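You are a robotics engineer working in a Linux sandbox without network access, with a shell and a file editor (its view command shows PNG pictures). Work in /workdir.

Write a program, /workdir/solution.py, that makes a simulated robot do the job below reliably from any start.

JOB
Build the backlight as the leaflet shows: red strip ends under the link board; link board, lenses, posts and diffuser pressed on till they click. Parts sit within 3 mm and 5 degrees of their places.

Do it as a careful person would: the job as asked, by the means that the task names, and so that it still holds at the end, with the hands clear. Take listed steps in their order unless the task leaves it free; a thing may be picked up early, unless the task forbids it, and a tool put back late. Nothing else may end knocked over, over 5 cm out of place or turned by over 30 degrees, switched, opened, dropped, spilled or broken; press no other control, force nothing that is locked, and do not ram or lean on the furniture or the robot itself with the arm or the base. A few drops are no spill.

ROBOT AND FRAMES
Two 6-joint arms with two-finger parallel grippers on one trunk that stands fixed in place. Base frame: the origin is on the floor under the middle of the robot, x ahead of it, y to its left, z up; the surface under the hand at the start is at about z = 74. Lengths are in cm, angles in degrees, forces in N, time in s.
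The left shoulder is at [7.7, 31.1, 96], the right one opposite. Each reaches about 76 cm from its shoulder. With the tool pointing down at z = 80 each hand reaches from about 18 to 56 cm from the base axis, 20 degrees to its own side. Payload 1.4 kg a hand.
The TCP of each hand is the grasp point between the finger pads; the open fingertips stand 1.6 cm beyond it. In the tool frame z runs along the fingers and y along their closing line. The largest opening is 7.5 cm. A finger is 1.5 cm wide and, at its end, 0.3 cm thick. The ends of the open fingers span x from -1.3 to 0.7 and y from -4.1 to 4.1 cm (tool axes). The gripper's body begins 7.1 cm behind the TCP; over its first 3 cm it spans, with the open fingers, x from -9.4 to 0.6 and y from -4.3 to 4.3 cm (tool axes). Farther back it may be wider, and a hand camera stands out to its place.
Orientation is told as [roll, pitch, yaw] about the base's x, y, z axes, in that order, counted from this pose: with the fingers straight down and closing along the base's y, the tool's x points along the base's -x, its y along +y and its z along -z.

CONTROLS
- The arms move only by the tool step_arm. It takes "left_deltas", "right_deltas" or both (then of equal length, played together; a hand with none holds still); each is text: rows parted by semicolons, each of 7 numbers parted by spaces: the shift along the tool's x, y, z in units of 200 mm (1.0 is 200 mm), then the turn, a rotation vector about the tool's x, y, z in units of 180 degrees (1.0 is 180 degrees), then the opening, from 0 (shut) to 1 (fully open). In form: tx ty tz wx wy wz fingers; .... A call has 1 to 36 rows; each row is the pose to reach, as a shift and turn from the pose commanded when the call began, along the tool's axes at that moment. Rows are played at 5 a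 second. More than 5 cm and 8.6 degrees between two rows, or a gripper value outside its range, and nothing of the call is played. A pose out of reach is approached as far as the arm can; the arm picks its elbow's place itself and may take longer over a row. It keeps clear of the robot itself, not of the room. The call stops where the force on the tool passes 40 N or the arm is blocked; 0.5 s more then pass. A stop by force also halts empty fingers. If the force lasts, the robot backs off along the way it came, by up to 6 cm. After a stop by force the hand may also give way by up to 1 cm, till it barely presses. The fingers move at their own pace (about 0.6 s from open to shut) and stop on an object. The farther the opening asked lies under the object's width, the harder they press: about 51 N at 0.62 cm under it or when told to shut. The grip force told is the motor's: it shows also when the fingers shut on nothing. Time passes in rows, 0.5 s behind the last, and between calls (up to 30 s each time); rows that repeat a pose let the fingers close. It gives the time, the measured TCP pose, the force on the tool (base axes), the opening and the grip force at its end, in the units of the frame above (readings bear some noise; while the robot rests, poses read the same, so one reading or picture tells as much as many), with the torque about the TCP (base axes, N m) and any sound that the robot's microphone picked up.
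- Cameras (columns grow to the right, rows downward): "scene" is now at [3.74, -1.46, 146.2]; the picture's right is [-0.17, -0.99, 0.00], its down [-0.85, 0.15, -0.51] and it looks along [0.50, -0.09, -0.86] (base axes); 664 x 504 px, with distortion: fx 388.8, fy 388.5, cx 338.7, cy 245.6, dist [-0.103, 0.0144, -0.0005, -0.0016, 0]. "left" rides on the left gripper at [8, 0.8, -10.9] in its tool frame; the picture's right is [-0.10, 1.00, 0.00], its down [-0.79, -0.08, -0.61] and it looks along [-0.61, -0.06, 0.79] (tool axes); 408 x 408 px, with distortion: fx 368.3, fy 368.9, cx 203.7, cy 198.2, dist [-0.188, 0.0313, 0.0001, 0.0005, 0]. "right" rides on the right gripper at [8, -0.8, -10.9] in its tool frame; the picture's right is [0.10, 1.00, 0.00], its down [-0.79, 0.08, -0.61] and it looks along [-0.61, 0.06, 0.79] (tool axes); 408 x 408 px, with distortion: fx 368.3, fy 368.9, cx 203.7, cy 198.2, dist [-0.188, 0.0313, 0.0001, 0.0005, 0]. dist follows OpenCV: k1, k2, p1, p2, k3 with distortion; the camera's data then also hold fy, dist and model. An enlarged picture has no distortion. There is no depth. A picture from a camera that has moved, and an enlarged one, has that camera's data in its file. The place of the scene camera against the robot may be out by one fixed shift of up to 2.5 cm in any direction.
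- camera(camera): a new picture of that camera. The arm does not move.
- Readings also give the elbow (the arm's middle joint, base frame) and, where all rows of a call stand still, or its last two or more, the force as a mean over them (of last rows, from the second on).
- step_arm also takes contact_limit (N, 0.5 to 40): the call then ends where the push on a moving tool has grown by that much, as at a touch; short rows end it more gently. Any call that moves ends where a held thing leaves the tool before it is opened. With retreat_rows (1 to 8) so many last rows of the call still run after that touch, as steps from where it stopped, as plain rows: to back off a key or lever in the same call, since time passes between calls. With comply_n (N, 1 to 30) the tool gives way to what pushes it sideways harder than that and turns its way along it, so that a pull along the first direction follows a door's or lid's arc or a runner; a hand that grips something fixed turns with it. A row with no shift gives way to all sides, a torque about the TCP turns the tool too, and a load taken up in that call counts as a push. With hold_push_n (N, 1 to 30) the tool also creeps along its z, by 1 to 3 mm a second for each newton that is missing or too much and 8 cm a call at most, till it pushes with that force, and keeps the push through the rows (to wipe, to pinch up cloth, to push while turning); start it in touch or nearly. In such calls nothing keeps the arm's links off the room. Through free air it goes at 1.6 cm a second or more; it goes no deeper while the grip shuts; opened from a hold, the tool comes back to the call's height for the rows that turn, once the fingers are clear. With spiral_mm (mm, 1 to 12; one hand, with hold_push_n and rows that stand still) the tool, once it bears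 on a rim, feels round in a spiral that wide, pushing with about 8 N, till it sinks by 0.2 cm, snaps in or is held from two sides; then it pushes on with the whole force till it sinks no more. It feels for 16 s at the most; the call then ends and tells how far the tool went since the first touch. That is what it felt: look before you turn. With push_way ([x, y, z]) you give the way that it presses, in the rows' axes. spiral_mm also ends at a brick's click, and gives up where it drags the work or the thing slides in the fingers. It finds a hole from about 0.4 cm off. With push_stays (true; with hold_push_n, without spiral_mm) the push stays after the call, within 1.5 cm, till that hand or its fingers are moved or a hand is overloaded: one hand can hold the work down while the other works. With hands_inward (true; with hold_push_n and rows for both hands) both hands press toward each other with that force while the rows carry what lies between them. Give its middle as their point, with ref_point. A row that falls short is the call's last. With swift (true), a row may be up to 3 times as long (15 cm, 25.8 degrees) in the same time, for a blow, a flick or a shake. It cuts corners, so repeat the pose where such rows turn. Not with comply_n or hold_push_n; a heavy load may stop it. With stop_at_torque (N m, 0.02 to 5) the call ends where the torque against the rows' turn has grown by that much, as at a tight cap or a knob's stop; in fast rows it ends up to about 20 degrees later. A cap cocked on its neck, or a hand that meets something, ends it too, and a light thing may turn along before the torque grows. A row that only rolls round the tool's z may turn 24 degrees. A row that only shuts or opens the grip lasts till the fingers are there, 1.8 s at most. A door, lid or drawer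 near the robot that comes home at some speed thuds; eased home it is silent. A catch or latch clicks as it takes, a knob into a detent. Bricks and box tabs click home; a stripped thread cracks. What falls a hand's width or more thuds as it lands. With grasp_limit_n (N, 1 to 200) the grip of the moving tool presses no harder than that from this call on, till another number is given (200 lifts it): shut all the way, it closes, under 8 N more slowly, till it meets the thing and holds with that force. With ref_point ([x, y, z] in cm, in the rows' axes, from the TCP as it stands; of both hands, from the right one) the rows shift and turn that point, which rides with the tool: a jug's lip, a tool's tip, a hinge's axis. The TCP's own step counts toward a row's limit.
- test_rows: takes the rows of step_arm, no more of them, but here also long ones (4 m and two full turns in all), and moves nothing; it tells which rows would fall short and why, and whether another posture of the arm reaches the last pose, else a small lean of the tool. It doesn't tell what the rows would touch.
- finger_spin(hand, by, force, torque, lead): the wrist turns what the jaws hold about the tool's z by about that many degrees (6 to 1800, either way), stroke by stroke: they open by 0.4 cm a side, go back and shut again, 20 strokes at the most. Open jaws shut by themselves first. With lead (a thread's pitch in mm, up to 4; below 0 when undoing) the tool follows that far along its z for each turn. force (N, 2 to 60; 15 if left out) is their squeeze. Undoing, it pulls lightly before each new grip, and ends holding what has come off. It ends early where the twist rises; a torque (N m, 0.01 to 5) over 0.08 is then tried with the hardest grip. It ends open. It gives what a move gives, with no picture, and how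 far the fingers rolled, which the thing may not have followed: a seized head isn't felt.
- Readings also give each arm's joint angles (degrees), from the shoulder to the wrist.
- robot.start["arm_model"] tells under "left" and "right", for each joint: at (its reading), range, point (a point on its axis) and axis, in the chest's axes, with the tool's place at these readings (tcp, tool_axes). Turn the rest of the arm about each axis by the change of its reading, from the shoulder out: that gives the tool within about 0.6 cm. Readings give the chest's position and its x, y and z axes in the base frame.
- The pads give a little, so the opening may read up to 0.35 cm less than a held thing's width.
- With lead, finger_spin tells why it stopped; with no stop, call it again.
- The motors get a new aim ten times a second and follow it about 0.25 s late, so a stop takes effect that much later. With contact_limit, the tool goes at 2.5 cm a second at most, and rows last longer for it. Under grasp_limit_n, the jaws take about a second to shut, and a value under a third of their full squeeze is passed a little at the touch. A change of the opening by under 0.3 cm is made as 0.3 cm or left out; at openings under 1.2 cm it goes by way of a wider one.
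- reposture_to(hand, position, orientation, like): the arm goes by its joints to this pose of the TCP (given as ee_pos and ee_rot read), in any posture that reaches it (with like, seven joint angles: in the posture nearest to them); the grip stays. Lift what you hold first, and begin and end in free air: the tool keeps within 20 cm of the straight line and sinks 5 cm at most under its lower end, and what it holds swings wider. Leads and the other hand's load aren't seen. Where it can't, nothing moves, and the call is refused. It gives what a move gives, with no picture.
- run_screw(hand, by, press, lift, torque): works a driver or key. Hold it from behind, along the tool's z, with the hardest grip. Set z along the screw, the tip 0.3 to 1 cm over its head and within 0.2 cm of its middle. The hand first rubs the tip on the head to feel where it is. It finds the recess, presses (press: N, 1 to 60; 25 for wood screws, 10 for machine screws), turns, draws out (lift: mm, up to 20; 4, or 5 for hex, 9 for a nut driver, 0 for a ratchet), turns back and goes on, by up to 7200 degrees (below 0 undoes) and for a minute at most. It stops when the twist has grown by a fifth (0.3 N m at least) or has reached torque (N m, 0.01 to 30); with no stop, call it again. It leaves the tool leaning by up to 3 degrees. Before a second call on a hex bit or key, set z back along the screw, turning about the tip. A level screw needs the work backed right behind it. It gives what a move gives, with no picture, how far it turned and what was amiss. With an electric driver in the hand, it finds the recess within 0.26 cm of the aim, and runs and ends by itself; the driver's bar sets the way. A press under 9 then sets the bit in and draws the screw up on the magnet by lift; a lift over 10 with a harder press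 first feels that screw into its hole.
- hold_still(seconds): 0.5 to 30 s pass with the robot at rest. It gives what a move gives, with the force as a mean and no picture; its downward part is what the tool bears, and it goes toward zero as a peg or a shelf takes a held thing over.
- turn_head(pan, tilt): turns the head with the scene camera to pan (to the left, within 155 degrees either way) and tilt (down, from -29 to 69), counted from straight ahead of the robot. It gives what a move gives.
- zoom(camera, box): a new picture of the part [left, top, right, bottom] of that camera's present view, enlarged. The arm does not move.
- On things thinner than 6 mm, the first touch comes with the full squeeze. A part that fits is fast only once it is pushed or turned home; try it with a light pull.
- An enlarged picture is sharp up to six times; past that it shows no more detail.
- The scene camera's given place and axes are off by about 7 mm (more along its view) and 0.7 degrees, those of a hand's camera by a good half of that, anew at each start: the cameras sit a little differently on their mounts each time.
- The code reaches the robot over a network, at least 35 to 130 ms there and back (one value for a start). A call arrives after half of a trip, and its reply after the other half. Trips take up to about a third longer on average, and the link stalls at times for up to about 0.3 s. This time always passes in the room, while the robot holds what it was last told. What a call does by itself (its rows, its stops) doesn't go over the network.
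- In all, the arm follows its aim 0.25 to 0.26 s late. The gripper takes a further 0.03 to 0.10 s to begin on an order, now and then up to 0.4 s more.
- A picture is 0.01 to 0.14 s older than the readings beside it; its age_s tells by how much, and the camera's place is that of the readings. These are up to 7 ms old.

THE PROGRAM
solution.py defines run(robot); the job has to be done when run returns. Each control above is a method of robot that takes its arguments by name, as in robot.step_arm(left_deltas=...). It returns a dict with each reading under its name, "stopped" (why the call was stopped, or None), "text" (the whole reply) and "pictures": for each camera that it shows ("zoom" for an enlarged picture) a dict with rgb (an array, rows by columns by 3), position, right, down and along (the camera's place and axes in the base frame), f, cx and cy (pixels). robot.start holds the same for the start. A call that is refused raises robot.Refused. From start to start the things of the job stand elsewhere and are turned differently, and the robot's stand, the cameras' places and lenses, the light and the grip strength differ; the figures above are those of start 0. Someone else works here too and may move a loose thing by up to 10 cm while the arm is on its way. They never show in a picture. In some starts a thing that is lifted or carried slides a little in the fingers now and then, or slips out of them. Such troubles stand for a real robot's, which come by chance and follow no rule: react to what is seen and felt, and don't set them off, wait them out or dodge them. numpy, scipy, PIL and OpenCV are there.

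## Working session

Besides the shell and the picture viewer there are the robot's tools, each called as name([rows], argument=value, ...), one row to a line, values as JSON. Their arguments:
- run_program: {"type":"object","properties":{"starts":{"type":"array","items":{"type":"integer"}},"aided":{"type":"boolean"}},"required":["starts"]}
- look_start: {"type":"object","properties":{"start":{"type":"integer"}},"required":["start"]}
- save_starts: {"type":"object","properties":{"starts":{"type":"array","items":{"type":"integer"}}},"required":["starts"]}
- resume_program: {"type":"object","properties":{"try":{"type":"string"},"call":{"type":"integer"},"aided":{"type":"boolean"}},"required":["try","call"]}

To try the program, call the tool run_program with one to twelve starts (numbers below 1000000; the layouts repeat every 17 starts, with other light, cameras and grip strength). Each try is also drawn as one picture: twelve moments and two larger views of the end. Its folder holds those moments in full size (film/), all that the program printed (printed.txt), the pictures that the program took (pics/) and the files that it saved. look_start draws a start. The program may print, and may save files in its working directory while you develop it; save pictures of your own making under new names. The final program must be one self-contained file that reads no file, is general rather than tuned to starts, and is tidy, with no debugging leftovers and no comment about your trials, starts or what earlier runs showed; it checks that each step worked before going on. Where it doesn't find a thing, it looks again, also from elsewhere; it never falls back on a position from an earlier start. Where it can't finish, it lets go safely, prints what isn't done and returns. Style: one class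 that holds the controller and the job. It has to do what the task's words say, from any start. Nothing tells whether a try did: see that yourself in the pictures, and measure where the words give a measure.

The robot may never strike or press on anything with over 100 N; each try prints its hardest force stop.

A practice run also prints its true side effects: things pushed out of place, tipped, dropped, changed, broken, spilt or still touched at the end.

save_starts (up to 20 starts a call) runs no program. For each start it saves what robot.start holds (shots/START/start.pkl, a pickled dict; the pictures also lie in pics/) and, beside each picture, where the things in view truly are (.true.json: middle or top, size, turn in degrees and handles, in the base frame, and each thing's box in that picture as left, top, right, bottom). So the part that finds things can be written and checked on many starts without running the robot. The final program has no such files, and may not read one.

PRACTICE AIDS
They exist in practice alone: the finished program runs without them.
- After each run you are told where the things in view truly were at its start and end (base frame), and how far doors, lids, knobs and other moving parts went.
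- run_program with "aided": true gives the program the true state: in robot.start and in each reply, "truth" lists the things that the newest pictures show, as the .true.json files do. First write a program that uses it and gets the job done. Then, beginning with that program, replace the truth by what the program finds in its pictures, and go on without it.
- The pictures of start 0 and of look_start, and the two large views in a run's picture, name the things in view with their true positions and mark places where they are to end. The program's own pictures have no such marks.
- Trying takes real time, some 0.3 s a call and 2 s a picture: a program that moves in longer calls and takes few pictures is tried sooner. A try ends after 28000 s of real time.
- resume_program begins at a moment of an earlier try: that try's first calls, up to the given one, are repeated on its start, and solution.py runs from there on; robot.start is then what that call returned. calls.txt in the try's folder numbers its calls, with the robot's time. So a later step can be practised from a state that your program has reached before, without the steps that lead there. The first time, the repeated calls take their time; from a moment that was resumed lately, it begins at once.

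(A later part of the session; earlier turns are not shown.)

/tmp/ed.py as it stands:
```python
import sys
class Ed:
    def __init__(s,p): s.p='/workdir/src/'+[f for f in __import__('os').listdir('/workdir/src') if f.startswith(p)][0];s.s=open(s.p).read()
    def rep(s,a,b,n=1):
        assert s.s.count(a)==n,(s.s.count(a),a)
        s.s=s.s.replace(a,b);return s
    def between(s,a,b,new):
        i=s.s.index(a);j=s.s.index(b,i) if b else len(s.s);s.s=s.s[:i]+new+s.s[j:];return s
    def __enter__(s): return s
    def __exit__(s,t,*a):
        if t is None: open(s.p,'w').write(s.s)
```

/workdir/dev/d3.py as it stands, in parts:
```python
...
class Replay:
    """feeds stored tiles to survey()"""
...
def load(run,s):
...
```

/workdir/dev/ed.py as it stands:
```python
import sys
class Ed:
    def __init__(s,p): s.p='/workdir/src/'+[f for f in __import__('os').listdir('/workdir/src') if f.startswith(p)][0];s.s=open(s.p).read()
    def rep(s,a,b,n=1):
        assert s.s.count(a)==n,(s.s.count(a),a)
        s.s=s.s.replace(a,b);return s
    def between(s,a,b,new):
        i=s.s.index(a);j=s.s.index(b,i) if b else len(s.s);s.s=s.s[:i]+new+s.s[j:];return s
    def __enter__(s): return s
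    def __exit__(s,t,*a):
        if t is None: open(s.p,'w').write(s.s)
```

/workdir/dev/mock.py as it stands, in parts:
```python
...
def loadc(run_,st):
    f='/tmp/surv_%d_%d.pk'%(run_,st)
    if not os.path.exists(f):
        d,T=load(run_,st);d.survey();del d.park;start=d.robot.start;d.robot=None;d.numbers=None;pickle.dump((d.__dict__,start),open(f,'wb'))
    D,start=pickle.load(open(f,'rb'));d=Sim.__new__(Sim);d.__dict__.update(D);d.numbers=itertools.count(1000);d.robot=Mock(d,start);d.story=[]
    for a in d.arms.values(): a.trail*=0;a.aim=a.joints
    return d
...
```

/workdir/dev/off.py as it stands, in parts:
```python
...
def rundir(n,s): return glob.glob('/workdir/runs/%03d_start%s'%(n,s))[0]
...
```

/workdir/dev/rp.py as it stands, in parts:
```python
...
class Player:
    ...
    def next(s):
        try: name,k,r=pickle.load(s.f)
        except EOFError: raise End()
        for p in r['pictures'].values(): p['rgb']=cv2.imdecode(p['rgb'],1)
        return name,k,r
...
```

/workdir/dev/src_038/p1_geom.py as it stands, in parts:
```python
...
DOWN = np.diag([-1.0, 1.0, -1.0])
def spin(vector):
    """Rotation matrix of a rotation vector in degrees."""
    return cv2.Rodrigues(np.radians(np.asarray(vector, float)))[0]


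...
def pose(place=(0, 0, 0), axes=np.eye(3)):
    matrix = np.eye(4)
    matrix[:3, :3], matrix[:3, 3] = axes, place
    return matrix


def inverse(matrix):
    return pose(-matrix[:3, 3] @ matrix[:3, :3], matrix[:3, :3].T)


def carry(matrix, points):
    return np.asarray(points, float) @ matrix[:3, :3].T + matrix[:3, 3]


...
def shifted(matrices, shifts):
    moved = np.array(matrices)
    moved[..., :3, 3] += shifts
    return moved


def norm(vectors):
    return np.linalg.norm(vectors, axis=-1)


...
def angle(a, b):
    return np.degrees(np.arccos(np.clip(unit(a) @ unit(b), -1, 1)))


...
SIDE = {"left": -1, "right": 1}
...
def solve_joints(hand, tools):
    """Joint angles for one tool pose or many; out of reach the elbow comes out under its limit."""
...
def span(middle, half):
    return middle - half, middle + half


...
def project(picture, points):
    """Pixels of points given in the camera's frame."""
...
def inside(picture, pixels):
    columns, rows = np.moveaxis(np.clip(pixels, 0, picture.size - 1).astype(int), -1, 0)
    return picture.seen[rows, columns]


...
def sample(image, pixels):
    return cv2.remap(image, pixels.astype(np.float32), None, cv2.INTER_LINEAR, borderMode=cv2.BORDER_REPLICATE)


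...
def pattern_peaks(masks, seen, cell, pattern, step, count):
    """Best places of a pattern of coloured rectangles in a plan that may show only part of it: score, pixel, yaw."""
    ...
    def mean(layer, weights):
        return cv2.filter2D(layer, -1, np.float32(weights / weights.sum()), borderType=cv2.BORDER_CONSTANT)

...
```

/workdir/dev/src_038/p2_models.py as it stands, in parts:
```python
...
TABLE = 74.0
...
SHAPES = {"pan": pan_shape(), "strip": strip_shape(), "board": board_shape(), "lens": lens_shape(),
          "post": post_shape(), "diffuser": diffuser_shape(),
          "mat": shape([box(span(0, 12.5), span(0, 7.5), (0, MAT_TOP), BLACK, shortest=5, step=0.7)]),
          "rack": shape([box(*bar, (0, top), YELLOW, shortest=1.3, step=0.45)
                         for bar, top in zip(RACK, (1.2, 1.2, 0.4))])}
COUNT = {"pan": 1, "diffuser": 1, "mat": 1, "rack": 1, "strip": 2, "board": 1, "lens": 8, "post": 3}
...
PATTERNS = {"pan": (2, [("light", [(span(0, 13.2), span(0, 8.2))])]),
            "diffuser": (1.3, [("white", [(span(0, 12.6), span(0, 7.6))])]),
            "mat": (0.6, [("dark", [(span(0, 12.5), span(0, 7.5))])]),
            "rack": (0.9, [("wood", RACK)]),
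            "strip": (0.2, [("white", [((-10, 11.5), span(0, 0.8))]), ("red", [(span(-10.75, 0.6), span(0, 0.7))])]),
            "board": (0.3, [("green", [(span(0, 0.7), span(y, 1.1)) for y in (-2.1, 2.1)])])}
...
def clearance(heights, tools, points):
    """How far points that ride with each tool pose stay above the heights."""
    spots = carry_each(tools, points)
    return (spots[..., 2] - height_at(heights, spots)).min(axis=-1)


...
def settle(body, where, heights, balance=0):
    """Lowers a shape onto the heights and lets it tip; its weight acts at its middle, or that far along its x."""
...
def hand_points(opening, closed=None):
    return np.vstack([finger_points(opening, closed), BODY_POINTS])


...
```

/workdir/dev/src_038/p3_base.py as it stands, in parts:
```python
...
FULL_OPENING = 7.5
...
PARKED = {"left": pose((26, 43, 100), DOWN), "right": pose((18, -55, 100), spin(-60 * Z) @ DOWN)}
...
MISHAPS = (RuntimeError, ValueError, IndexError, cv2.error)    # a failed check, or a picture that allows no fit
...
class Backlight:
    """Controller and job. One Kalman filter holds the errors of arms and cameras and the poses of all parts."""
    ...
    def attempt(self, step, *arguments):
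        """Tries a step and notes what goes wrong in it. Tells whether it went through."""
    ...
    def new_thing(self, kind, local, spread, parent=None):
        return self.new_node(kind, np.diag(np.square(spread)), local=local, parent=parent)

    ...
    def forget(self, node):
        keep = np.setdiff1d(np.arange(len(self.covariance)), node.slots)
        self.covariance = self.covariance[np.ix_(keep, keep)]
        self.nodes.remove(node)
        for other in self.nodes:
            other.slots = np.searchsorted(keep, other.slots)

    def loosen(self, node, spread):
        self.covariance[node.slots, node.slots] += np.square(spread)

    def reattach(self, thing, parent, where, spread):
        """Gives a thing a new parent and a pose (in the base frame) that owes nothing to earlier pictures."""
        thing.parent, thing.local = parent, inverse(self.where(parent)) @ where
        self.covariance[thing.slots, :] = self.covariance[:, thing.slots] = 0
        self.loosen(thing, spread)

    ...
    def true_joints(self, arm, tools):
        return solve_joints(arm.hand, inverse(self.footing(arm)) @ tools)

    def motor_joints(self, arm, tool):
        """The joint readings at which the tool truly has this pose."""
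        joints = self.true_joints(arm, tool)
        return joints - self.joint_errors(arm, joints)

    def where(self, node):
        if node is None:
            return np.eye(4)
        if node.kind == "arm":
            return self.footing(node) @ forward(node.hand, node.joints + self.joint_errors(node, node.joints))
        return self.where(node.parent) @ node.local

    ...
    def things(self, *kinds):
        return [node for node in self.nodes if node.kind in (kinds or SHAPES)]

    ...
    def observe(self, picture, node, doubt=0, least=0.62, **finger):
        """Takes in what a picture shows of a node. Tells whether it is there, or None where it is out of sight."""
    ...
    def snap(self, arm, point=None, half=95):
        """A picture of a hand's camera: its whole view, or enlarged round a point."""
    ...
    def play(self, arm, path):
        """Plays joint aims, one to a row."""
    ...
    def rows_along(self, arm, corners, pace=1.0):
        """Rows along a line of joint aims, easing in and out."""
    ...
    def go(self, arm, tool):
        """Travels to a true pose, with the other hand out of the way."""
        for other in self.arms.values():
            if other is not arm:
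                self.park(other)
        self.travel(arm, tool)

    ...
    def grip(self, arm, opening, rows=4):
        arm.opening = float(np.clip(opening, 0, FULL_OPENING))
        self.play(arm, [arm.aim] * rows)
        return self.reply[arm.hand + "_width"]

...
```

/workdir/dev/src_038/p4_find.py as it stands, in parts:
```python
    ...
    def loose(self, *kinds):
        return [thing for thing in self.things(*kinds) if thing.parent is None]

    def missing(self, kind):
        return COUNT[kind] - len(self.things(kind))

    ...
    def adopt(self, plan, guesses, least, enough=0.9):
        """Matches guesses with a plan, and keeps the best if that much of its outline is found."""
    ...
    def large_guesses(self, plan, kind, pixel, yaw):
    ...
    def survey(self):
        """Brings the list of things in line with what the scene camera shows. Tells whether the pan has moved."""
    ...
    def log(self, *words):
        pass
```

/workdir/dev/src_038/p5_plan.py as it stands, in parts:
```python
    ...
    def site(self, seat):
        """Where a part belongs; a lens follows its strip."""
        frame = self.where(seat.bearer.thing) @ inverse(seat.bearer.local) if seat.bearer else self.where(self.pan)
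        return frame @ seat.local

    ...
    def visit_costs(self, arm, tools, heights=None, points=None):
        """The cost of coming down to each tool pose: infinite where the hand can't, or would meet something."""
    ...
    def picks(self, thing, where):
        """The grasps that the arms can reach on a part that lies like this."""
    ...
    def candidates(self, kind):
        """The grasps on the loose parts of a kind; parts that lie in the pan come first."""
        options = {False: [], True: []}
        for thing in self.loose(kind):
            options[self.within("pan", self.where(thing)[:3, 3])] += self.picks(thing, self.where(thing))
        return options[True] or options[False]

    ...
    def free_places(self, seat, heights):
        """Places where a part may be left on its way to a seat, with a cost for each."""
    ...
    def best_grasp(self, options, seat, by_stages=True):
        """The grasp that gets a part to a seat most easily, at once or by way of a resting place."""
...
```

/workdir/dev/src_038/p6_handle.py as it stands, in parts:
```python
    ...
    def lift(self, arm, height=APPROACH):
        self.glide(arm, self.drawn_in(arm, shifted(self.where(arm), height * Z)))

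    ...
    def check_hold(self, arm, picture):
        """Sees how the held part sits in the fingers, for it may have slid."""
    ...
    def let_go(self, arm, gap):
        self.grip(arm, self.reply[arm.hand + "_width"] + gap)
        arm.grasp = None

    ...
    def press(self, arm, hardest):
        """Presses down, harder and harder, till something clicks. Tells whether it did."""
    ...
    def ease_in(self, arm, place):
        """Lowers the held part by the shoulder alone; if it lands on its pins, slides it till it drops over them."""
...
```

```bash
cd /workdir/dev; cat devhead.py devlib.py; cat mock.py; cat mockall.sh; cat n3.py; cat final.py
```

```text
import os
os.environ.setdefault('OPENBLAS_NUM_THREADS','1')

import pickle,time,traceback,zlib
np.set_printoptions(precision=2,suppress=True,linewidth=200)
NAMES={'backlight pan':'pan','light strip':'strip','frosted lens':'lens','support post':'post','link board':'board','framed diffuser':'diffuser'}
class Tap:
    def __init__(s,robot):
        s._r=robot;s.start=robot.start;s.Refused=robot.Refused;s.n=0;s.f=open('log.pk','wb');s.truth=[];s.part=0
        if len(s.start.get('pictures',{}))<3:
            s.start=dict(robot.hold_still(seconds=.5));s.start['pictures']={c:robot.camera(camera=c)['pictures'][c] for c in('scene','left','right')}
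        s.dump(('start',{},s.start))
    def dump(s,e):
        name,k,r=e;r=dict(r);r['pictures']={c:{**p,'rgb':cv2.imencode('.png',np.ascontiguousarray(p['rgb']))[1]} for c,p in r.get('pictures',{}).items()}
        if s.f.tell()>35e6: s.part+=1;s.f=open('log.pk%d'%s.part,'wb')
        pickle.dump((name,k,r),s.f);s.f.flush()
    def __getattr__(s,name):
        def call(**k):
            r=getattr(s._r,name)(**k);s.n+=1;s.dump((name,k,r))
            if r.get('pictures'):
                T=r.get('truth',[]);s.truth=T['things'] if isinstance(T,dict) else T
            return r
        return call
LOG=open('dev.txt','w',buffering=1) if not os.environ.get('OFFLINE') else None
def say(*a): print(*a,file=LOG)
def true_pose(t):
    k=NAMES[t['name']];return pose(t['centre'],spin((t['yaw']+(180 if k=='post' and t['tilt']>45 else 0))*Z)@spin((90 if t['tilt']>60 else 0)*Y))@pose((0,0,-t['size'][2]/2))
def fmt(x):
    if isinstance(x,(float,np.floating)): return '%.2f'%x
    if isinstance(x,(tuple,list)): return '('+' '.join(fmt(y) for y in x)+')'
    if isinstance(x,np.ndarray): return '['+' '.join('%.2f'%y for y in x.ravel())+']'
    return str(x)
class TimeUp(Exception): pass
class Dev(Backlight):
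    limit=2300;stop_after=None;prefill=0
    def log(s,*a):
        if a[0] not in('guess','blot','peak') or s.robot.n>12: say(s.robot.n,'%.0f'%s.reply['time_s'],*map(fmt,a))
    def note(s,t):
        s.log('NOTE',str(t))
        if isinstance(t,Exception) and not isinstance(t,RuntimeError): say('TRACE',traceback.format_exc());print('TRACE',repr(t))
    def call(s,c,**k):
        if s.reply['time_s']>s.limit: raise TimeUp()
        r=Backlight.call(s,c,**k)
        if r.get('heard'): s.log('HEARD',r['heard'])
        return r
    def tru(s,thing):
        """true and estimated middle, in the pan's frame"""
        T=[t for t in s.robot.truth if NAMES.get(t['name'])==thing.kind];P=[t for t in s.robot.truth if 'pan' in t['name']]
        if P: s.tp=true_pose(P[0])
        if not T or not hasattr(s,'tp') or not s.pan: return ''
        c=SHAPES[thing.kind].corners;m=carry(s.tp@inverse(s.where(s.pan))@s.where(thing),(c.min(0)+c.max(0))/2)
        t=min(T,key=lambda t:norm(m-t['centre']))
        return 'err %s tilt %.0f/%d'%(fmt(m-t['centre']),angle(s.where(thing)[:3,2],Z),t['tilt'])
    def check_hold(s,arm,pic):
        r=Backlight.check_hold(s,arm,pic);s.log('  true',s.tru(arm.grasp.thing));return r
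    def find_pan(s,plan):
        r=Backlight.find_pan(s,plan)
        for seat in s.seats[:s.prefill]: seat.thing=s.new_thing(seat.kind,seat.local.copy(),[.02]*6,s.pan)
        s.prefill=0;return r
    def survey(s):
        r=Backlight.survey(s);s.log('SURVEY moved',r,{k:s.missing(k) for k in COUNT if s.missing(k)});return r
    def observe(s,picture,node,doubt=0,least=0.62,**finger):
        s.last=None;r=Backlight.observe(s,picture,node,doubt,least,**finger);f=s.last
        if r is False or (r and f.surprise>12 and least>0): s.log('   obs',r,node.kind,node.number,s.where(node)[:3,3],f.share,f.count,'s%.0f'%f.surprise)
        return r
    def compare(s,*a,**k): s.last=Backlight.compare(s,*a,**k);return s.last
    def grip(s,arm,o,rows=4):
        if o==0 and getattr(s,'target',None) is not None and s.target in s.nodes: s.log('  target',s.tru(s.target))
        return Backlight.grip(s,arm,o,rows)
    def pick(s,g): s.target=g.thing;Backlight.pick(s,g);s.target=None
    def drag(s,p): s.log('DRAG',p.thing.kind,p.arm.hand,s.where(p.thing)[:3,3],p.way,p.cost);Backlight.drag(s,p)
    def press_on(s,spot): s.log('PRESS',spot);r=Backlight.press_on(s,spot);s.view_of_pan();s.log('  true',[(t['centre'],t['tilt']) for t in s.robot.truth if t['name'] in('framed diffuser','backlight pan')]);return r
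    def fill(s,seat):
        s.log('==== SEAT',sum(x.thing is not None for x in s.seats),seat.kind);Backlight.fill(s,seat)
def run(robot):
    d=Dev(Tap(robot))
    try: d.build()
    except TimeUp: d.log('TIME UP')
    except Exception: say(traceback.format_exc());print(traceback.format_exc()[-300:])
    print('filled',sum(x.thing is not None for x in d.seats),'t',d.reply['time_s'])
from off import *
from d3 import load
import copy,warnings
warnings.simplefilter('ignore',DeprecationWarning)
class Mock:
    Refused=KeyError
    def __init__(s,d,start):
        s.start=start;s.d=d;s.r=dict(d.reply);s.cmd={h:d.read_tool(h) for h in SIDE};s.t=0;s.calls=0;s.pics=0;s.warn=[]
    def out(s,**k):
        r=dict(s.r,time_s=s.t,stopped=None,heard=None,text="",**k);return r
    def step_arm(s,**k):
        (key,txt),=k.items();h=key[:-7];rows=np.array([[float(x) for x in r.split()] for r in txt.split(';')]);prev=s.cmd[h];a=s.d.arms[h]
        assert len(rows)<=36
        for r in rows:
            T=s.cmd[h]@pose(r[:3]*20,spin(r[3:6]*180));st=inverse(prev)@T
            if norm(st[:3,3])>5 or norm(spin_of(st))>8.6: raise KeyError('row too long %s %s'%(norm(st[:3,3]),norm(spin_of(st))))
            j=solve_joints(h,T)
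            if joint_margin(j)<0: s.warn.append('limit %s %s'%(h,j))
            W=s.d.footing(a)@forward(h,j+s.d.joint_errors(a,j))
            if overreach(shifted(W,.7*X),s.d.bulk(a))>0: s.warn.append('plate %s %s'%(h,W[:3,3]))
            if not s.d.pushing and clearance(s.d.ground+(s.d.ground<75)*-5,W,s.d.bulk(a))<0: s.warn.append('tall %s %s'%(h,W[:3,3]))
            prev=T
        s.cmd[h]=T;s.t+=len(rows)/5+.7;s.calls+=1
        j=solve_joints(h,T)
        if not s.d.pushing: s.r[h+'_ee_pos']=T[:3,3];s.r[h+'_ee_rot']=Rotation.from_matrix(T[:3,:3]@DOWN).as_euler('xyz',degrees=True)
        w=rows[-1,6]*7.5;s.r[h+'_width']=max(w,s.d.between.get(h,0)-.1)
        r=s.out()
        if s.d.pushing>10: r['heard']='snap'
        return r
    def turn_head(s,**k): return s.out()
class Sim(Backlight):
    pushing=0;between={}
    def survey(s): 
        for a in s.arms.values(): s.park(a)
        s.up_to_date=True;s.robot.pics+=6;return False
    def snap(s,*a): s.robot.pics+=1
    def take_in(s,p,*b): return s.things()
    def observe(s,*a,**k): return True
    def compare(s,*a,**k): return None
    def view_of_pan(s): return None
    def inspect(s): pass
    def rummage(s,*a): pass
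    def peer(s,*a): pass
    def push(s,a,f,rows=3):
        s.pushing=f+1e-3;Backlight.push(s,a,f,rows);s.pushing=0
    def pick(s,g): s.between={g.arm.hand:g.width};s.story.append('%s%s%.0f%s'%(g.thing.kind[0],g.arm.hand[0].upper(),g.effort,'t'*int(g.thin)));Backlight.pick(s,g)
    def let_go(s,a,g): Backlight.let_go(s,a,g);s.between={}
    def put_down(s,a,p): s.story.append('v%d@%.1f'%(p.flips,carry(p.rest,SHAPES[a.grasp.thing.kind].corners)[:,2].min()-74));Backlight.put_down(s,a,p)
    def drag(s,p):
        W=s.where(p.thing);s.story.append('DRAG');Backlight.drag(s,p);s.new_thing(p.thing.kind,shifted(W,DRAG*p.way),[.1]*6)
    def note(s,t): s.story.append('<%s>'%t)
    def install(s,a,seat,turn): Backlight.install(s,a,seat,turn);s.story.append('|')
def loadc(run_,st):
    f='/tmp/surv_%d_%d.pk'%(run_,st)
    if not os.path.exists(f):
        d,T=load(run_,st);d.survey();del d.park;start=d.robot.start;d.robot=None;d.numbers=None;pickle.dump((d.__dict__,start),open(f,'wb'))
    D,start=pickle.load(open(f,'rb'));d=Sim.__new__(Sim);d.__dict__.update(D);d.numbers=itertools.count(1000);d.robot=Mock(d,start);d.story=[]
    for a in d.arms.values(): a.trail*=0;a.aim=a.joints
    return d
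if __name__=='__main__':
  for a in sys.argv[2:]:
    run_,ss=a.split(':')
    for s in map(int,ss.split(',')):
        d=loadc(int(run_),s)
        if sys.argv[1]=='v': d.log=lambda *a:print('     ',*map(fmt,a))
        t0=time.time();d.build();R=d.robot
        print(s,'cpu %.0f t %.0f calls %d pics %d'%(time.time()-t0,R.t,R.calls,R.pics),' '.join(d.story),len(R.warn),R.warn[:1],flush=True)
cd /workdir/dev; python3 mock.py q 8:1,7,8,12 9:15 > /tmp/r1.txt 2>&1 & python3 mock.py q 9:0,3,5,9,10,13 > /tmp/r2.txt 2>&1; wait; cat /tmp/r1.txt /tmp/r2.txt | sed -E 's/(<[^>]*> )\1+/\1.. /g' | cut -c1-${1:-420}
from n2 import *
for run,st,kind,P in pickle.load(open('/tmp/fails.pk','rb')):
    d,seat=scene(run,st,kind);t=d.new_thing(kind,P,[.1]*6);body=SHAPES[kind];H=d.heights(t);middle=carry(P,body.middle)
    core = body.middle + (body.points - body.middle) * (1 - 0.6 / np.ptp(body.corners, axis=0))
    o=[]
    for deg in range(0,360,15):
        way=spin(deg*Z)@X;path=np.array([shifted(P,way*l) for l in np.linspace(.5,DRAG,10)])
        c=clearance(H,path,core);free=np.argmax(np.r_[c,-1]<0)*.5
        if free>=1: o.append('%d:%.1f%s%s'%(deg,free,'' if height_at(d.bare,middle+free*way) else 'B','p' if d.picks(t,shifted(P,free*way)) else ''))
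    print(run,st,kind,P[:3,3].round(1),carry(inverse(d.where(d.pan)),middle).round(1),'pan yaw',round(heading(d.where(d.pan)[:3,0])),'ax',round(heading(P[:3,2 if kind=='post' else 0])),'grasps',len(grasps(kind,P,H)),' '.join(o))
"""writes the clean program to the given path"""
import ast,glob,sys
src=''.join(open(f).read() for f in sorted(glob.glob('/workdir/src/p[0-9]*.py')))
lines=src.split('\n');drop=set()
for n in ast.walk(ast.parse(src)):
    if isinstance(n,ast.Expr) and isinstance(n.value,ast.Call) and ast.unparse(n.value.func)=='self.log': drop|=set(range(n.lineno,n.end_lineno+1))
    if isinstance(n,ast.FunctionDef) and n.name=='log': drop|=set(range(n.lineno-1,n.end_lineno+1))
src='\n'.join(l for i,l in enumerate(lines,1) if i not in drop)
assert src.count(', found=found, line=line)')==1
src=src.replace(', found=found, line=line)',')')
ast.parse(src);open(sys.argv[1],'w').write(src)
```

```bash
cd /workdir/dev; export PYTHONPATH=$PYTHONPATH:.; cat > /tmp/e1.py <<'EOF'
from ed import Ed
with Ed('p3') as e:
    e.rep('''    def grip(self, arm, opening, rows=4):
        arm.opening = float(np.clip(opening, 0, FULL_OPENING))
        self.play(arm, [arm.aim] * rows)
''','''    def grip(self, arm, opening, rows=4):
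        """Sets the fingers, a second time if a stop may have halted them. Gives their opening."""
        arm.opening = float(np.clip(opening, 0, FULL_OPENING))
        if not self.attempt(self.play, arm, [arm.aim] * rows):
            self.attempt(self.play, arm, [arm.aim] * rows)
''')
with Ed('p5') as e:
    e.rep('''    def effort(self, arm, tools):
''','''    def seat_under(self, thing):
        """The free seat on which a part sits, or None."""
        place = carry(inverse(self.where(self.pan)), self.where(thing)[:3, 3])
        free = [seat for seat in self.seats if seat.kind == thing.kind and not seat.thing]
        return next((seat for seat in free if norm(seat.local[:3, 3] - place) < 0.6), None)

    def effort(self, arm, tools):
''')
with Ed('p6') as e:
    e.rep('''        arm.grasp, self.up_to_date = grasp, was_up_to_date
        self.lift(arm)
        self.check_hold(arm, self.snap(arm, None if SHAPES[thing.kind].radius > 6 else self.where(arm)[:3, 3]))
        self.setbacks.pop()
''','''        arm.grasp, self.up_to_date = grasp, was_up_to_date
        seat, low = self.seat_under(thing), self.where(arm)
        self.lift(arm)
        if seat and self.observe(self.snap(arm), self.pan, least=0.5) is False:    # it is fast: the pan has come along
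            self.up_to_date = False
            self.attempt(self.glide, arm, low, 0.5, False)
            self.leave(arm, seat)
        else:
            self.check_hold(arm, self.snap(arm, None if SHAPES[thing.kind].radius > 6 else self.where(arm)[:3, 3]))
        self.setbacks.pop()
''')
    e.rep('''    def put_down(self, arm, plan):
''','''    def leave(self, arm, seat):
        """Lets go of a part that is on its seat, and draws the hand away."""
        seat.thing = arm.grasp.thing
        self.let_go(arm, 0.6)
        self.reattach(seat.thing, self.pan, self.site(seat), 0.02)
        self.loosen(self.pan, (0.03, 0.03, 0, 0, 0, 0.1))
        self.lift(arm)

    def put_down(self, arm, plan):
''')
    e.rep('''        self.ease_in(arm, place)
        if seat.kind in''','''        try:
            self.ease_in(arm, place)
        except MISHAPS:
            if self.clicks == before:    # what has clicked is fast, whatever else went wrong
                raise
        if seat.kind in''')
    e.rep('''        self.let_go(arm, 0.6)
        self.reattach(thing, self.pan, place(0), 0.02)
        self.loosen(self.pan, (0.03, 0.03, 0, 0, 0, 0.1))
        seat.thing = thing
        self.setbacks.pop()
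        self.lift(arm)
''','''        self.setbacks.pop()
        self.leave(arm, seat)
''')
    e.rep('''        clicked = self.press(best.arm, 38)
        self.lift(best.arm, 3)
        return clicked''','''        clicked = self.press(best.arm, 38)
        self.attempt(self.lift, best.arm, 3)
        return clicked''')
EOF
python3 /tmp/e1.py; cat off.py d3.py; cat n2.py; ls /tmp/surv_* | tr '\n' ' '; ls ../runs/038_start140/pics | head -5; cat ../runs/038_start140/pics/055_zoom.json
```

```text
import os,glob,sys
os.environ['OFFLINE']='1';os.environ['OPENBLAS_NUM_THREADS']='1'
_f='/tmp/all_%d.py'%os.getuid();_s=''.join(open(f).read() for f in sorted(glob.glob('/workdir/src/p[0-9]*.py'))+['/workdir/dev/devlib.py']);open(_f,'w').write(_s);exec(compile(_s,_f,'exec'))
from mont import mont
def rundir(n,s): return glob.glob('/workdir/runs/%03d_start%s'%(n,s))[0]
def readlog(n,s,pics=True):
    import io;f=io.BytesIO(b''.join(open(p,'rb').read() for p in sorted(glob.glob(rundir(n,s)+'/log.pk*'))));out=[]
    while True:
        try: name,k,r=pickle.load(f)
        except EOFError: return out
        if pics:
            for p in r['pictures'].values(): p['rgb']=cv2.imdecode(p['rgb'],1)
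        out.append((name,k,r))
def truth(r):
    T=r.get('truth',[]);return T['things'] if isinstance(T,dict) else T
def rtool(r,h): return pose(r[h+'_ee_pos'],Rotation.from_euler('xyz',r[h+'_ee_rot'],degrees=True).as_matrix()@DOWN)
def draw(pic,fits,k=2):
    im=cv2.resize(np.clip(pic.rgb,0,255).astype(np.uint8)[...,::-1],None,fx=k,fy=k,interpolation=cv2.INTER_CUBIC)
    for f in fits:
        if f is None: continue
        for (u,v),g in zip(f.line.pixels,f.found):
            cv2.circle(im,(int((u+.5)*k*16-8),int((v+.5)*k*16-8)),12,(0,255,0) if g>.5 else (0,0,255),-1,cv2.LINE_AA,4)
    return im
from off import *
class Replay:
    """feeds stored tiles to survey()"""
    Refused=KeyError
    def __init__(s,start,tiles): s.start=start;s.tiles=list(tiles);s.k=0
    def zoom(s,**k): s.k+=1;return {'pictures':{'zoom':s.tiles[(s.k-1)%len(s.tiles)]}}
def load(run,s):
    if run==8:
        L=pickle.load(open(rundir(8,s)+'/log.pkl','rb'));L=[('start',{},L[0])]+L[1];i=[k for k,e in enumerate(L) if e[0]=='camera'][0];Z_=L[i+1:i+6]
    else:
        L=readlog(run,s);i=[k for k,e in enumerate(L) if e[0]=='zoom' and e[1].get('camera')=='scene'][0]-1;Z_=L[i+1:i+7]
    T={}
    for e in L[i:i+7]:
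        for t in truth(e[2]): T[(t['name'],tuple(t['centre']))]=t
    last=[e[2] for e in L[:i+1] if 'left_ee_pos' in e[2]][-1]
    st=L[0][2] if L[0][0]=='start' else pickle.load(open('/workdir/shots/%d/start.pkl'%(s%17),'rb'))
    d=Backlight(Replay(st,[e[2]['pictures']['zoom'] for e in Z_]));d.reply=last;d.park=lambda a:None
    for h,a in d.arms.items(): a.joints=solve_joints(h,d.read_tool(h))
    return d,list(T.values())
def check(d,T):
    T=[t for t in T if t['name'] in NAMES];pan=[t for t in T if 'pan' in t['name']][0]
    M=true_pose(pan)@inverse(d.where(d.pan));used=set();o=[]
    for n in d.things(*NAMES.values()):
        W=M@d.where(n);c=SHAPES[n.kind].corners;mid=carry(W,(c.min(0)+c.max(0))/2)
        k=int(np.argmin([norm(mid-t['centre'])+9*(NAMES[t['name']]!=n.kind) for t in T]));t=T[k];e=mid-t['centre'];tilt=angle(W[:3,2],Z);used.add(k)
        ax=angle(W[:3,2],true_pose(t)[:3,2]) if t['tilt'] in(0,90) and n.kind!='board' else abs(tilt-t['tilt'])
        if n.kind=='pan': continue
        if norm(e)>.6 or ax>5 or abs(e[2])>.15: o.append('%s %s err %s tilt %.0f/%d ax %.0f'%(n.kind,t['centre'],e,tilt,t['tilt'],ax))
    o+=['MISSING %s %s'%(t['name'],t['centre']) for k,t in enumerate(T) if k not in used]
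    print('   ',{k:d.missing(k) for k in COUNT if d.missing(k)},'\n     '.join(o))
if __name__=='__main__':
  for a in sys.argv[2:]:
    run_,ss=a.split(':')
    for s in map(int,ss.split(',')):
        d,T=load(int(run_),s)
        if sys.argv[1]=='v': d.log=lambda *a:print('     ',*map(fmt,a))
        t0=time.time();d.survey();print(s,'%.1fs'%(time.time()-t0));check(d,T)
"""parts touching walls: is there a pick or a drag?"""
from mock import *
import collections
def scene(run,st,kind):
    d=loadc(run,st)
    for t in d.loose('lens','post','strip','board'): d.forget(t)
    for s in d.seats:
        if s.kind==kind and (kind not in ROUND or s is [q for q in d.seats if q.kind==kind][-1]): break
        s.thing=d.new_thing(s.kind,s.local,[.02]*6,d.pan)
    return d,s
def attitudes(kind,rng):
    yaw=spin(rng.uniform(0,360)*Z)
    roll={'lens':rng.choice([0,0,180]),'post':90,'board':rng.choice([0,0,90]),'strip':0}[kind]
    return yaw@spin(roll*Y)
def cases(run,st,kind,n,rng):
    d,seat=scene(run,st,kind);body=SHAPES[kind]
    H0=d.ground.copy()
    for t in d.things(): stamp(H0,SHAPES[t.kind],d.where(t),0.0)
    k=0
    while k<n:
        host=rng.choice(['pan','panin','mat','rack','diffuser','diffin'],p=[.35,.15,.1,.15,.2,.05])
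        if host in('panin','diffin') and kind not in ROUND: continue
        T=d.things({'panin':'pan','diffin':'diffuser'}.get(host,host))
        if not T: continue
        W=d.where(T[0]);half=abs(SHAPES[T[0].kind].corners[:,:2]).max(0)
        ax=attitudes(kind,rng);i=rng.integers(2);sg=rng.choice([-1,1]);out=sg*W[:3,i]
        along=rng.uniform(-1,1)*half[1-i]*(.93 if host in('panin','diffin') else 1)
        if kind=='strip' or rng.random()<.5:    # nearly parallel to the wall
            lw=ax[:,{'post':2,'board':1,'strip':0,'lens':0}[kind]]
            ax=spin((heading(W[:3,1-i])-heading(lw)+rng.choice([0,180])+rng.normal()*8)*Z)@ax
        c=body.corners@ax.T;mid=ax@body.middle;z=TABLE+{'panin':PAN_FLOOR,'diffin':1.1}.get(host,0)
        if host in('panin','diffin'): p=W[:3,3]+W[:3,1-i]*along+out*(half[i]-{'panin':.3,'diffin':1.16}[host]-((c-mid)@out).max()-rng.uniform(0,.2))-mid
        else: p=W[:3,3]+W[:3,1-i]*along+out*(half[i]-((c-mid)@out).min()+rng.uniform(-.05,.2))-mid
        p[2]=z-c[:,2].min();P=pose(p,ax)
        shr=body.middle+(body.points-body.middle)*.85
        if clearance(H0,P,shr)<-.05 or carry(P,body.middle)[0]>72 or carry(P,body.middle)[0]<19: continue
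        if host in('pan','mat','rack','diffuser') and not height_at(d.bare,carry(P,body.middle)): continue
        k+=1;yield d,seat,host,P
if __name__=='__main__':
  rng=np.random.default_rng(1);tot=collections.Counter();fails=[];tmax=0
  for run,st in [(9,5),(9,0),(8,1),(9,3),(8,7),(9,10)]:
    for kind,n in [('post',24),('lens',16),('board',8),('strip',4)]:
        if len(sys.argv)>1 and kind not in sys.argv[1:]: continue
        for d,seat,host,P in cases(run,st,kind,n,rng):
            t=d.new_thing(kind,P,[.1]*6);t0=time.time()
            r='pick' if d.picks(t,P) else 'drag' if list(d.drag_plans(t)) else 'NONE'
            tmax=max(tmax,time.time()-t0)
            tot[kind,str(host),r]+=1
            if r=='NONE': print(run,st,kind,host,P[:3,3].round(1),'in pan frame',carry(inverse(d.where(d.pan)),carry(P,SHAPES[kind].middle)).round(1),round(P[2,2]),flush=True);fails.append((run,st,kind,P))
            d.forget(t)
  for k in sorted({k[:2] for k in tot}): print(k,[tot[k+(r,)] for r in('pick','drag','NONE')])
  print('tmax',tmax);pickle.dump(fails,open('/tmp/fails.pk','wb'))
/tmp/surv_29_73.pk /tmp/surv_8_1.pk /tmp/surv_8_12.pk /tmp/surv_8_7.pk /tmp/surv_8_8.pk /tmp/surv_9_0.pk /tmp/surv_9_10.pk /tmp/surv_9_13.pk /tmp/surv_9_15.pk /tmp/surv_9_3.pk /tmp/surv_9_5.pk /tmp/surv_9_9.pk 000_left.json
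000_left.png
000_right.json
000_right.png
000_scene.json
{"position": [4.04, 0.29, 146.38], "right": [0.0332, -0.9994, 0.0], "down": [-0.8476, -0.0282, -0.5299], "along": [0.5297, 0.0176, -0.848], "f": 1068.1, "cx": 891.6, "cy": 427.6, "age_s": 0.034}
```

```bash
cd /workdir/dev; export PYTHONPATH=$PYTHONPATH:.; cat > /tmp/e2.py <<'EOF'
from ed import Ed
with Ed('p2') as e:
    e.rep('''            "board": (0.3, [("green"''','''            "back": (0, [("white", [(span(0, 11.5), span(0, 0.8))])]),    # of a strip that lies face down
            "board": (0.3, [("green"''')
    e.rep('''def seats():
''','''def plain_back(picture, camera, where):
    """Whether a strip that is said to lie face down is white all along, without red end or yellow lights."""
    points = np.array([[(x, y, 0) for y in (-0.3, 0, 0.3)] for x in np.arange(-11.2, 11.3, 0.2)])
    pixels = project(picture, carry(inverse(camera) @ where, points))
    red, green, blue = sample(picture.rgb, pixels)[inside(picture, pixels)].T
    return (red > 1.3 * blue + 15).sum() < 12 and (green > 165).sum() > 0.4 * len(green)


def seats():
''')
    e.rep('''    if kind == "strip":
        return ([((x, 0, -0.37)''','''    if kind == "strip" and up[2] < 0:
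        return [((x, 0, 0.55), Y, -Z, 1.8, 0.4, 10.3 - abs(x)) for x in (-10.3, -9, 9, 10.3)]
    if kind == "strip":
        return ([((x, 0, -0.37)''')
    e.rep('''def strain(hand, joints, tools):
''','''LANE = np.array(list(itertools.product(np.arange(-12.5, 18, 0.5), (-1.8, -0.6, 0.6, 1.8), (0,))))


def laying(hold):
    """Tool poses that lay a strip, held at one end from its back, face up along x at the origin.

    It is stood on its other end, which then trails along the lane, so that it pivots between the pads.
    """
    grip = pose(axes=spin(180 * (hold[0, 3] > 0) * Z)) @ hold
    pinch, pivot = carry(grip, 1.3 * Z), angle(grip[:3, 2], X) + 56
    return np.array([pose((17.5 - 6 * part, 0, 0), spin((62 - 58 * part) * Y))
                     @ pose(pinch - 11.5 * X, spin(pivot * part * Y)) @ shifted(grip, -pinch)
                     for part in np.linspace(0, 1, 7)])


def strain(hand, joints, tools):
''')
with Ed('p3') as e:
    e.rep('''"strip": right_way_round}.get(node.kind)''','''"strip": right_way_round if where[2, 2] > 0 else plain_back}.get(node.kind)''')
with Ed('p4') as e:
    e.rep('''    def large_guesses(self, plan, kind, pixel, yaw):
        height = PATTERNS[kind][0]
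''','''    def large_guesses(self, plan, kind, look, pixel, yaw):
        height = PATTERNS[look][0]
''')
    e.rep('''for roll in (0, 90, -90, 180) if kind == "board" else (0,):''','''for roll in {"board": (0, 90, -90, 180), "back": (180,)}.get(look, (0,)):''')
    e.between('''        for score, pixel, yaw in pattern_peaks(''','''    def small_guesses''','''        for look in (kind, "back") if kind == "strip" else (kind,):
            least = {"rack": 0.55, "back": 0.7}.get(look, 0.6)
            for score, pixel, yaw in pattern_peaks(masks, plan.seen, plan.cell, PATTERNS[look][1], 4, 6):
                self.log("peak", look, score)
                guesses = self.large_guesses(plan, kind, look, pixel, yaw) if score > 0.2 else ()
                thing = self.adopt(plan, guesses, least, 0.9 + (kind == "pan"))
                if thing:
                    return thing
        return None

''')
with Ed('p5') as e:
    e.rep('''    def drag_length(self, thing, way, heights):
''','''    def best_turning(self, options, seat):
        """Of the grasps on the back of a strip, the one that lays it over most easily, with its path; or None."""
        options = [grasp for grasp in options if seat.kind == "strip" and grasp.hold[2, 2] > 0]
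        if not options:
            return None
        heights = options[0].heights
        places = self.free_places(seat, heights)
        free = clearance(np.where(self.bare, heights, TABLE + 20), places.poses, LANE) > -0.05
        for grasp in options:
            paths = places.poses[free, None] @ laying(grasp.hold)
            paths = paths[np.argsort(self.effort(grasp.arm, paths).sum(axis=1))[:20]]
            costs = [self.visit_costs(grasp.arm, path, heights, hand_points(3)).mean() for path in paths]
            grasp.total = grasp.effort + min(costs, default=np.inf)
            grasp.path = paths[np.argmin(costs)] if costs else None
        return min((grasp for grasp in options if grasp.total < np.inf), key=lambda grasp: grasp.total, default=None)

    def drag_length(self, thing, way, heights):
''')
with Ed('p6') as e:
    e.rep('''    def drag(self, plan):
''','''    def turn_over(self, arm):
        """Lays a strip that is held from its back face up on the table."""
        thing, path = arm.grasp.thing, arm.grasp.path
        self.go(arm, shifted(path[0], Z))
        self.forget(thing)
        arm.grasp, self.up_to_date = None, False
        self.play(arm, self.rows_along(arm, [self.motor_joints(arm, tool) for tool in path], 0.25))
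        self.let_go(arm, 1.2)
        self.lift(arm)

    def drag(self, plan):
''')
with Ed('p7') as e:
    e.rep('''            grasp.heights = self.heights()
''','''            grasp.heights = self.heights()
            if self.best_turning([grasp], seat):
                return self.turn_over(arm)
''')
    e.rep('''        grasp = self.best_grasp(self.candidates(seat.kind), seat)
''','''        options = self.candidates(seat.kind)
        grasp = self.best_turning(options, seat) or self.best_grasp(options, seat)
''')
EOF
python3 /tmp/e2.py
cat > f1.py <<'EOF'
"""survey on the stored tiles of a clean run"""
from d3 import *
import json
def pic(f):
    j=json.load(open(f[:-3]+'json'));j['rgb']=cv2.imread(f)[...,::-1].copy();return j
def clean(run,st,first):
    D=rundir(run,st)+'/pics/'
    start=pickle.load(open('/workdir/shots/%d/start.pkl'%(st%17),'rb'))
    start['pictures']={c:pic(D+'000_%s.png'%c) for c in('scene','left','right')}
    d=Backlight(Replay(start,[pic(D+'%03d_zoom.png'%k) for k in range(first,first+6)]));d.park=lambda a:None
    d.reply=dict(start)
    for h,a in d.arms.items():
        a.joints=a.aim=solve_joints(h,PARKED[h]);d.reply[h+'_ee_pos']=PARKED[h][:3,3];d.reply[h+'_ee_rot']=Rotation.from_matrix(PARKED[h][:3,:3]@DOWN).as_euler('xyz',degrees=True)
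    return d
if __name__=='__main__':
  for first in(55,94):
    d=clean(38,140,first);d.log=lambda *a:print('     ',*map(fmt,a)) if a[1] in('strip','back') else None
    t0=time.time();d.survey();print(time.time()-t0,{k:d.missing(k) for k in COUNT})
    for t in d.things('strip'): print(d.where(t))
    t0=time.time();o=d.candidates('strip');g=d.best_turning(o,d.seats[0]);print(len(o),sum(x.hold[2,2]>0 for x in o),time.time()-t0)
    if g:
        print(g.arm.hand,g.effort,g.total,g.hold)
        for T in g.path: print(T[:3,3],T[:3,2],d.true_joints(g.arm,T))
EOF
python3 f1.py
```

```text
      peak strip 0.86
      guess strip [44.05 25.80 74.00] 0.00 0.94
      peak strip 0.05
      peak strip 0.05
      peak strip 0.04
      peak strip 0.02
      peak strip 0.02
      peak strip 0.02
      peak back 0.76
      guess strip [83.74 -23.76 74.59] 179.25 0.48
      peak back 0.76
      guess strip [43.43 27.45 75.33] 179.62 0.95
28.137269496917725 {'pan': 0, 'diffuser': 0, 'mat': 0, 'rack': 0, 'strip': 0, 'board': 0, 'lens': 0, 'post': 0}
[[-0.09 -1.    0.   44.03]
 [ 1.   -0.09 -0.   25.94]
 [ 0.    0.    1.   74.  ]
 [ 0.    0.    0.    1.  ]]
[[-0.59 -0.8   0.   43.26]
 [-0.8   0.59 -0.01 27.32]
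 [ 0.   -0.   -1.   75.32]
 [ 0.    0.    0.    1.  ]]
177 53 1.5781030654907227
left 4.9987644041138815 12.367018852714395 [[-0.81 -0.   -0.59 10.62]
 [-0.   -1.   -0.   -0.  ]
 [-0.59  0.    0.81 -1.44]
 [ 0.    0.    0.    1.  ]]
[49.06 -2.92 96.07] [ 0.86 -0.5  -0.14] [ 40.43  22.71 122.11 -46.69 100.33   1.47]
[45.65 -0.95 94.25] [ 0.83 -0.48 -0.29] [ 41.23  15.92 127.18 -36.13 100.76   3.26]
[42.58  0.82 91.96] [ 0.78 -0.45 -0.43] [ 41.9   11.69 130.21 -26.09 100.74   5.15]
[39.93  2.35 89.25] [ 0.72 -0.41 -0.56] [ 42.35  10.28 131.62 -17.28 100.21   6.98]
[37.75  3.61 86.2 ] [ 0.64 -0.37 -0.68] [ 42.51  11.76 131.55  -9.96  99.17   8.55]
[36.08  4.58 82.9 ] [ 0.54 -0.31 -0.78] [ 42.38  16.02 129.84  -3.87  97.7    9.72]
[34.93  5.24 79.44] [ 0.43 -0.25 -0.87] [ 41.97  22.74 126.09   1.71  95.95  10.4 ]
      peak strip 0.86
      guess strip [44.05 25.80 74.00] 0.00 0.94
      peak strip 0.05
      peak strip 0.04
      peak strip 0.04
      peak strip 0.02
      peak strip 0.02
      peak strip 0.02
      peak back 0.77
      guess strip [43.43 27.46 75.33] 179.64 0.95
28.160799741744995 {'pan': 0, 'diffuser': 0, 'mat': 0, 'rack': 0, 'strip': 0, 'board': 0, 'lens': 0, 'post': 0}
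[[-0.09 -1.    0.   44.04]
 [ 1.   -0.09 -0.   25.95]
 [ 0.    0.    1.   74.  ]
 [ 0.    0.    0.    1.  ]]
[[-0.6  -0.8  -0.   43.32]
 [-0.8   0.6  -0.01 27.41]
 [ 0.01 -0.   -1.   75.32]
 [ 0.    0.    0.    1.  ]]
207 81 2.0213372707366943
right 4.531797906008393 12.336493129252911 [[ 0.81 -0.   -0.59 10.81]
 [-0.    1.    0.   -0.  ]
 [ 0.59  0.    0.81 -1.53]
 [ 0.    0.    0.    1.  ]]
[ 30.   -18.32  92.98] [ 0.    0.99 -0.14] [-12.69  38.03 125.85  73.5   14.96  31.73]
[ 30.   -22.29  91.13] [ 0.    0.96 -0.29] [-21.56  36.05 123.99  70.78  27.    35.98]
[ 30.   -25.84  88.81] [ 0.    0.9  -0.43] [-27.98  35.6  121.62  67.52  37.05  38.84]
[ 30.   -28.9   86.06] [ 0.    0.83 -0.56] [-32.27  35.84 119.96  62.56  45.49  41.53]
[ 30.   -31.43  82.98] [ 0.    0.74 -0.68] [-34.73  36.37 119.66  55.69  52.82  44.35]
[ 30.   -33.36  79.64] [ 0.    0.62 -0.78] [-35.6   37.07 120.97  46.94  59.47  47.48]
[ 30.   -34.67  76.15] [ 0.    0.5  -0.87] [-34.99  38.06 123.76  36.5   65.82  51.05]
```

```bash
cd /workdir/dev; export PYTHONPATH=$PYTHONPATH:.; cat > /tmp/e3.py <<'EOF'
from ed import Ed
with Ed('p5') as e:
    e.rep('''        places = self.free_places(seat, heights)
        free = clearance(np.where(self.bare, heights, TABLE + 20), places.poses, LANE) > -0.05
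        for grasp in options:
            paths = places.poses[free, None] @ laying(grasp.hold)
''','''        places = self.free_places(seat, heights).poses
        free = clearance(np.where(self.bare, heights, TABLE + 20), places, LANE) > -0.05
        lanes = places[free & (places[:, 2, 3] < TABLE + 0.1)]
        for grasp in options:
            paths = lanes[:, None] @ laying(grasp.hold)
''')
EOF
python3 /tmp/e3.py
cat > f2.py <<'EOF'
"""face-down strips at random places: is there a plan?"""
from mock import *
rng=np.random.default_rng(0)
for run,st in [(9,5),(9,0),(8,1),(9,3),(8,7),(9,10),(9,13),(9,15),(8,12),(8,8),(9,9)][int(sys.argv[1])::2]:
    d=loadc(run,st);d.forget(d.loose('strip')[0]);o=[]
    for k in range(5):
        H=d.heights()
        while True:
            P=settle(SHAPES['strip'],pose((rng.uniform(30,58),rng.uniform(-25,40),75),spin(rng.uniform(0,360)*Z)@spin(180*Y)),H)
            if P[2,3]<78 and P[2,2]<-.97: break
        t=d.new_thing('strip',P,[.1]*6);t0=time.time();opts=d.picks(t,P);g=d.best_turning(opts,d.seats[0])
        o.append('%d/%s(%.1fs)'%(len(opts),'%s b%.0f c%.0f'%(g.arm.hand[0],min(angle(g.hold[:3,2],X),angle(g.hold[:3,2],-X)),g.total) if g else 'NONE',time.time()-t0));d.forget(t)
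    pl=d.free_places(d.seats[0],H).poses;fr=(clearance(np.where(d.bare,H,94),pl,LANE)>-.05)&(pl[:,2,3]<74.1)
    print(run,st,'lanes',fr.sum(),' '.join(o),flush=True)
EOF
python3 f2.py 0 > /tmp/o1 2>&1 & python3 f2.py 1 > /tmp/o2 2>&1; wait; cat /tmp/o1 /tmp/o2
```

```text
9 5 lanes 680 50/r b48 c10(1.5s) 39/l b66 c11(1.2s) 48/r b48 c13(1.3s) 28/NONE(1.0s) 9/r b54 c14(0.7s)
8 1 lanes 447 34/l b72 c12(1.1s) 64/l b84 c18(1.6s) 90/l b60 c11(1.5s) 18/NONE(0.8s) 39/r b54 c12(1.3s)
8 7 lanes 246 76/r b54 c13(1.7s) 45/NONE(1.1s) 94/r b54 c12(2.1s) 113/r b60 c12(2.4s) 92/l b60 c10(1.9s)
9 13 lanes 139 30/NONE(0.6s) 55/r b48 c12(0.9s) 43/r b60 c13(0.8s) 71/r b48 c9(1.1s) 26/NONE(0.6s)
8 12 lanes 124 78/l b72 c11(1.6s) 44/l b90 c20(0.9s) 93/l b48 c11(1.4s) 63/r b48 c10(1.1s) 26/NONE(0.7s)
9 9 lanes 87 1/NONE(0.5s) 72/r b54 c11(1.6s) 50/r b54 c15(0.9s) 29/NONE(0.7s) 32/NONE(0.9s)
9 0 lanes 178 39/NONE(1.1s) 28/NONE(0.8s) 77/r b48 c10(1.6s) 35/NONE(0.9s) 87/NONE(1.5s)
9 3 lanes 389 49/r b48 c10(1.2s) 78/r b48 c10(1.6s) 48/NONE(1.1s) 105/r b60 c12(2.0s) 38/NONE(1.0s)
9 10 lanes 248 72/r b36 c10(1.5s) 35/l b60 c10(1.0s) 35/l b78 c13(1.0s) 44/l b90 c15(1.1s) 64/l b84 c16(1.4s)
9 15 lanes 372 103/r b48 c12(1.9s) 27/NONE(0.9s) 7/NONE(0.6s) 96/r b48 c13(1.8s) 48/NONE(1.2s)
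8 8 lanes 216 98/r b54 c14(2.2s) 39/l b72 c13(1.1s) 36/l b78 c14(1.0s) 71/NONE(1.7s) 98/r b48 c10(2.4s)
```

```bash
cd /workdir/dev; export PYTHONPATH=$PYTHONPATH:.; cat > f3.py <<'EOF'
from mock import *
import collections
for run,st in [(9,0),(9,10),(9,9)]:
    d=loadc(run,st);d.forget(d.loose('strip')[0]);H=d.heights()
    pl=d.free_places(d.seats[0],H).poses;fr=(clearance(np.where(d.bare,H,94),pl,LANE)>-.05)&(pl[:,2,3]<74.1);lanes=pl[fr]
    print(run,st,len(lanes))
    for hand in SIDE:
      for way in(1,-1):
        o=[]
        for lean in range(-24,55,12):
            # strip face down, pinched at its -x end; tool leans toward +x by lean
            W=pose(axes=spin(180*X));T=pose(axes=spin(-lean*Y)@spin(90*(1-way)*Z)@DOWN);T=shifted(T,(-10.3,0,-.55)-1.6*T[:3,2]);hold=inverse(W)@T
            paths=lanes[:,None]@laying(hold);e=d.effort(d.arms[hand],paths).sum(1);k=np.argsort(e)[:20]
            c=[d.visit_costs(d.arms[hand],p,H,hand_points(3)).mean() for p in paths[k]]
            o.append('%d:%d/%d'%(lean,np.isfinite(e).sum(),np.isfinite(c).sum()))
        print('  ',hand,way,*o)
EOF
python3 f3.py
```

```text
9 0 178
   left 1 -24:0/0 -12:0/0 0:0/0 12:0/0 24:0/0 36:0/0 48:0/0
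   left -1 -24:0/0 -12:0/0 0:0/0 12:0/0 24:0/0 36:0/0 48:0/0
   right 1 -24:0/0 -12:0/0 0:0/0 12:0/0 24:0/0 36:0/0 48:0/0
   right -1 -24:0/0 -12:0/0 0:2/1 12:18/16 24:28/20 36:28/20 48:27/20
9 10 248
   left 1 -24:0/0 -12:0/0 0:0/0 12:0/0 24:0/0 36:0/0 48:1/0
   left -1 -24:0/0 -12:0/0 0:5/5 12:10/10 24:20/14 36:20/14 48:19/12
   right 1 -24:0/0 -12:0/0 0:0/0 12:0/0 24:0/0 36:2/0 48:7/3
   right -1 -24:0/0 -12:0/0 0:0/0 12:16/14 24:65/20 36:89/20 48:89/20
9 9 87
   left 1 -24:0/0 -12:0/0 0:0/0 12:0/0 24:0/0 36:0/0 48:0/0
   left -1 -24:0/0 -12:0/0 0:0/0 12:0/0 24:0/0 36:0/0 48:0/0
   right 1 -24:0/0 -12:0/0 0:0/0 12:0/0 24:0/0 36:11/9 48:15/13
   right -1 -24:0/0 -12:0/0 0:0/0 12:2/2 24:5/5 36:33/20 48:37/20
```

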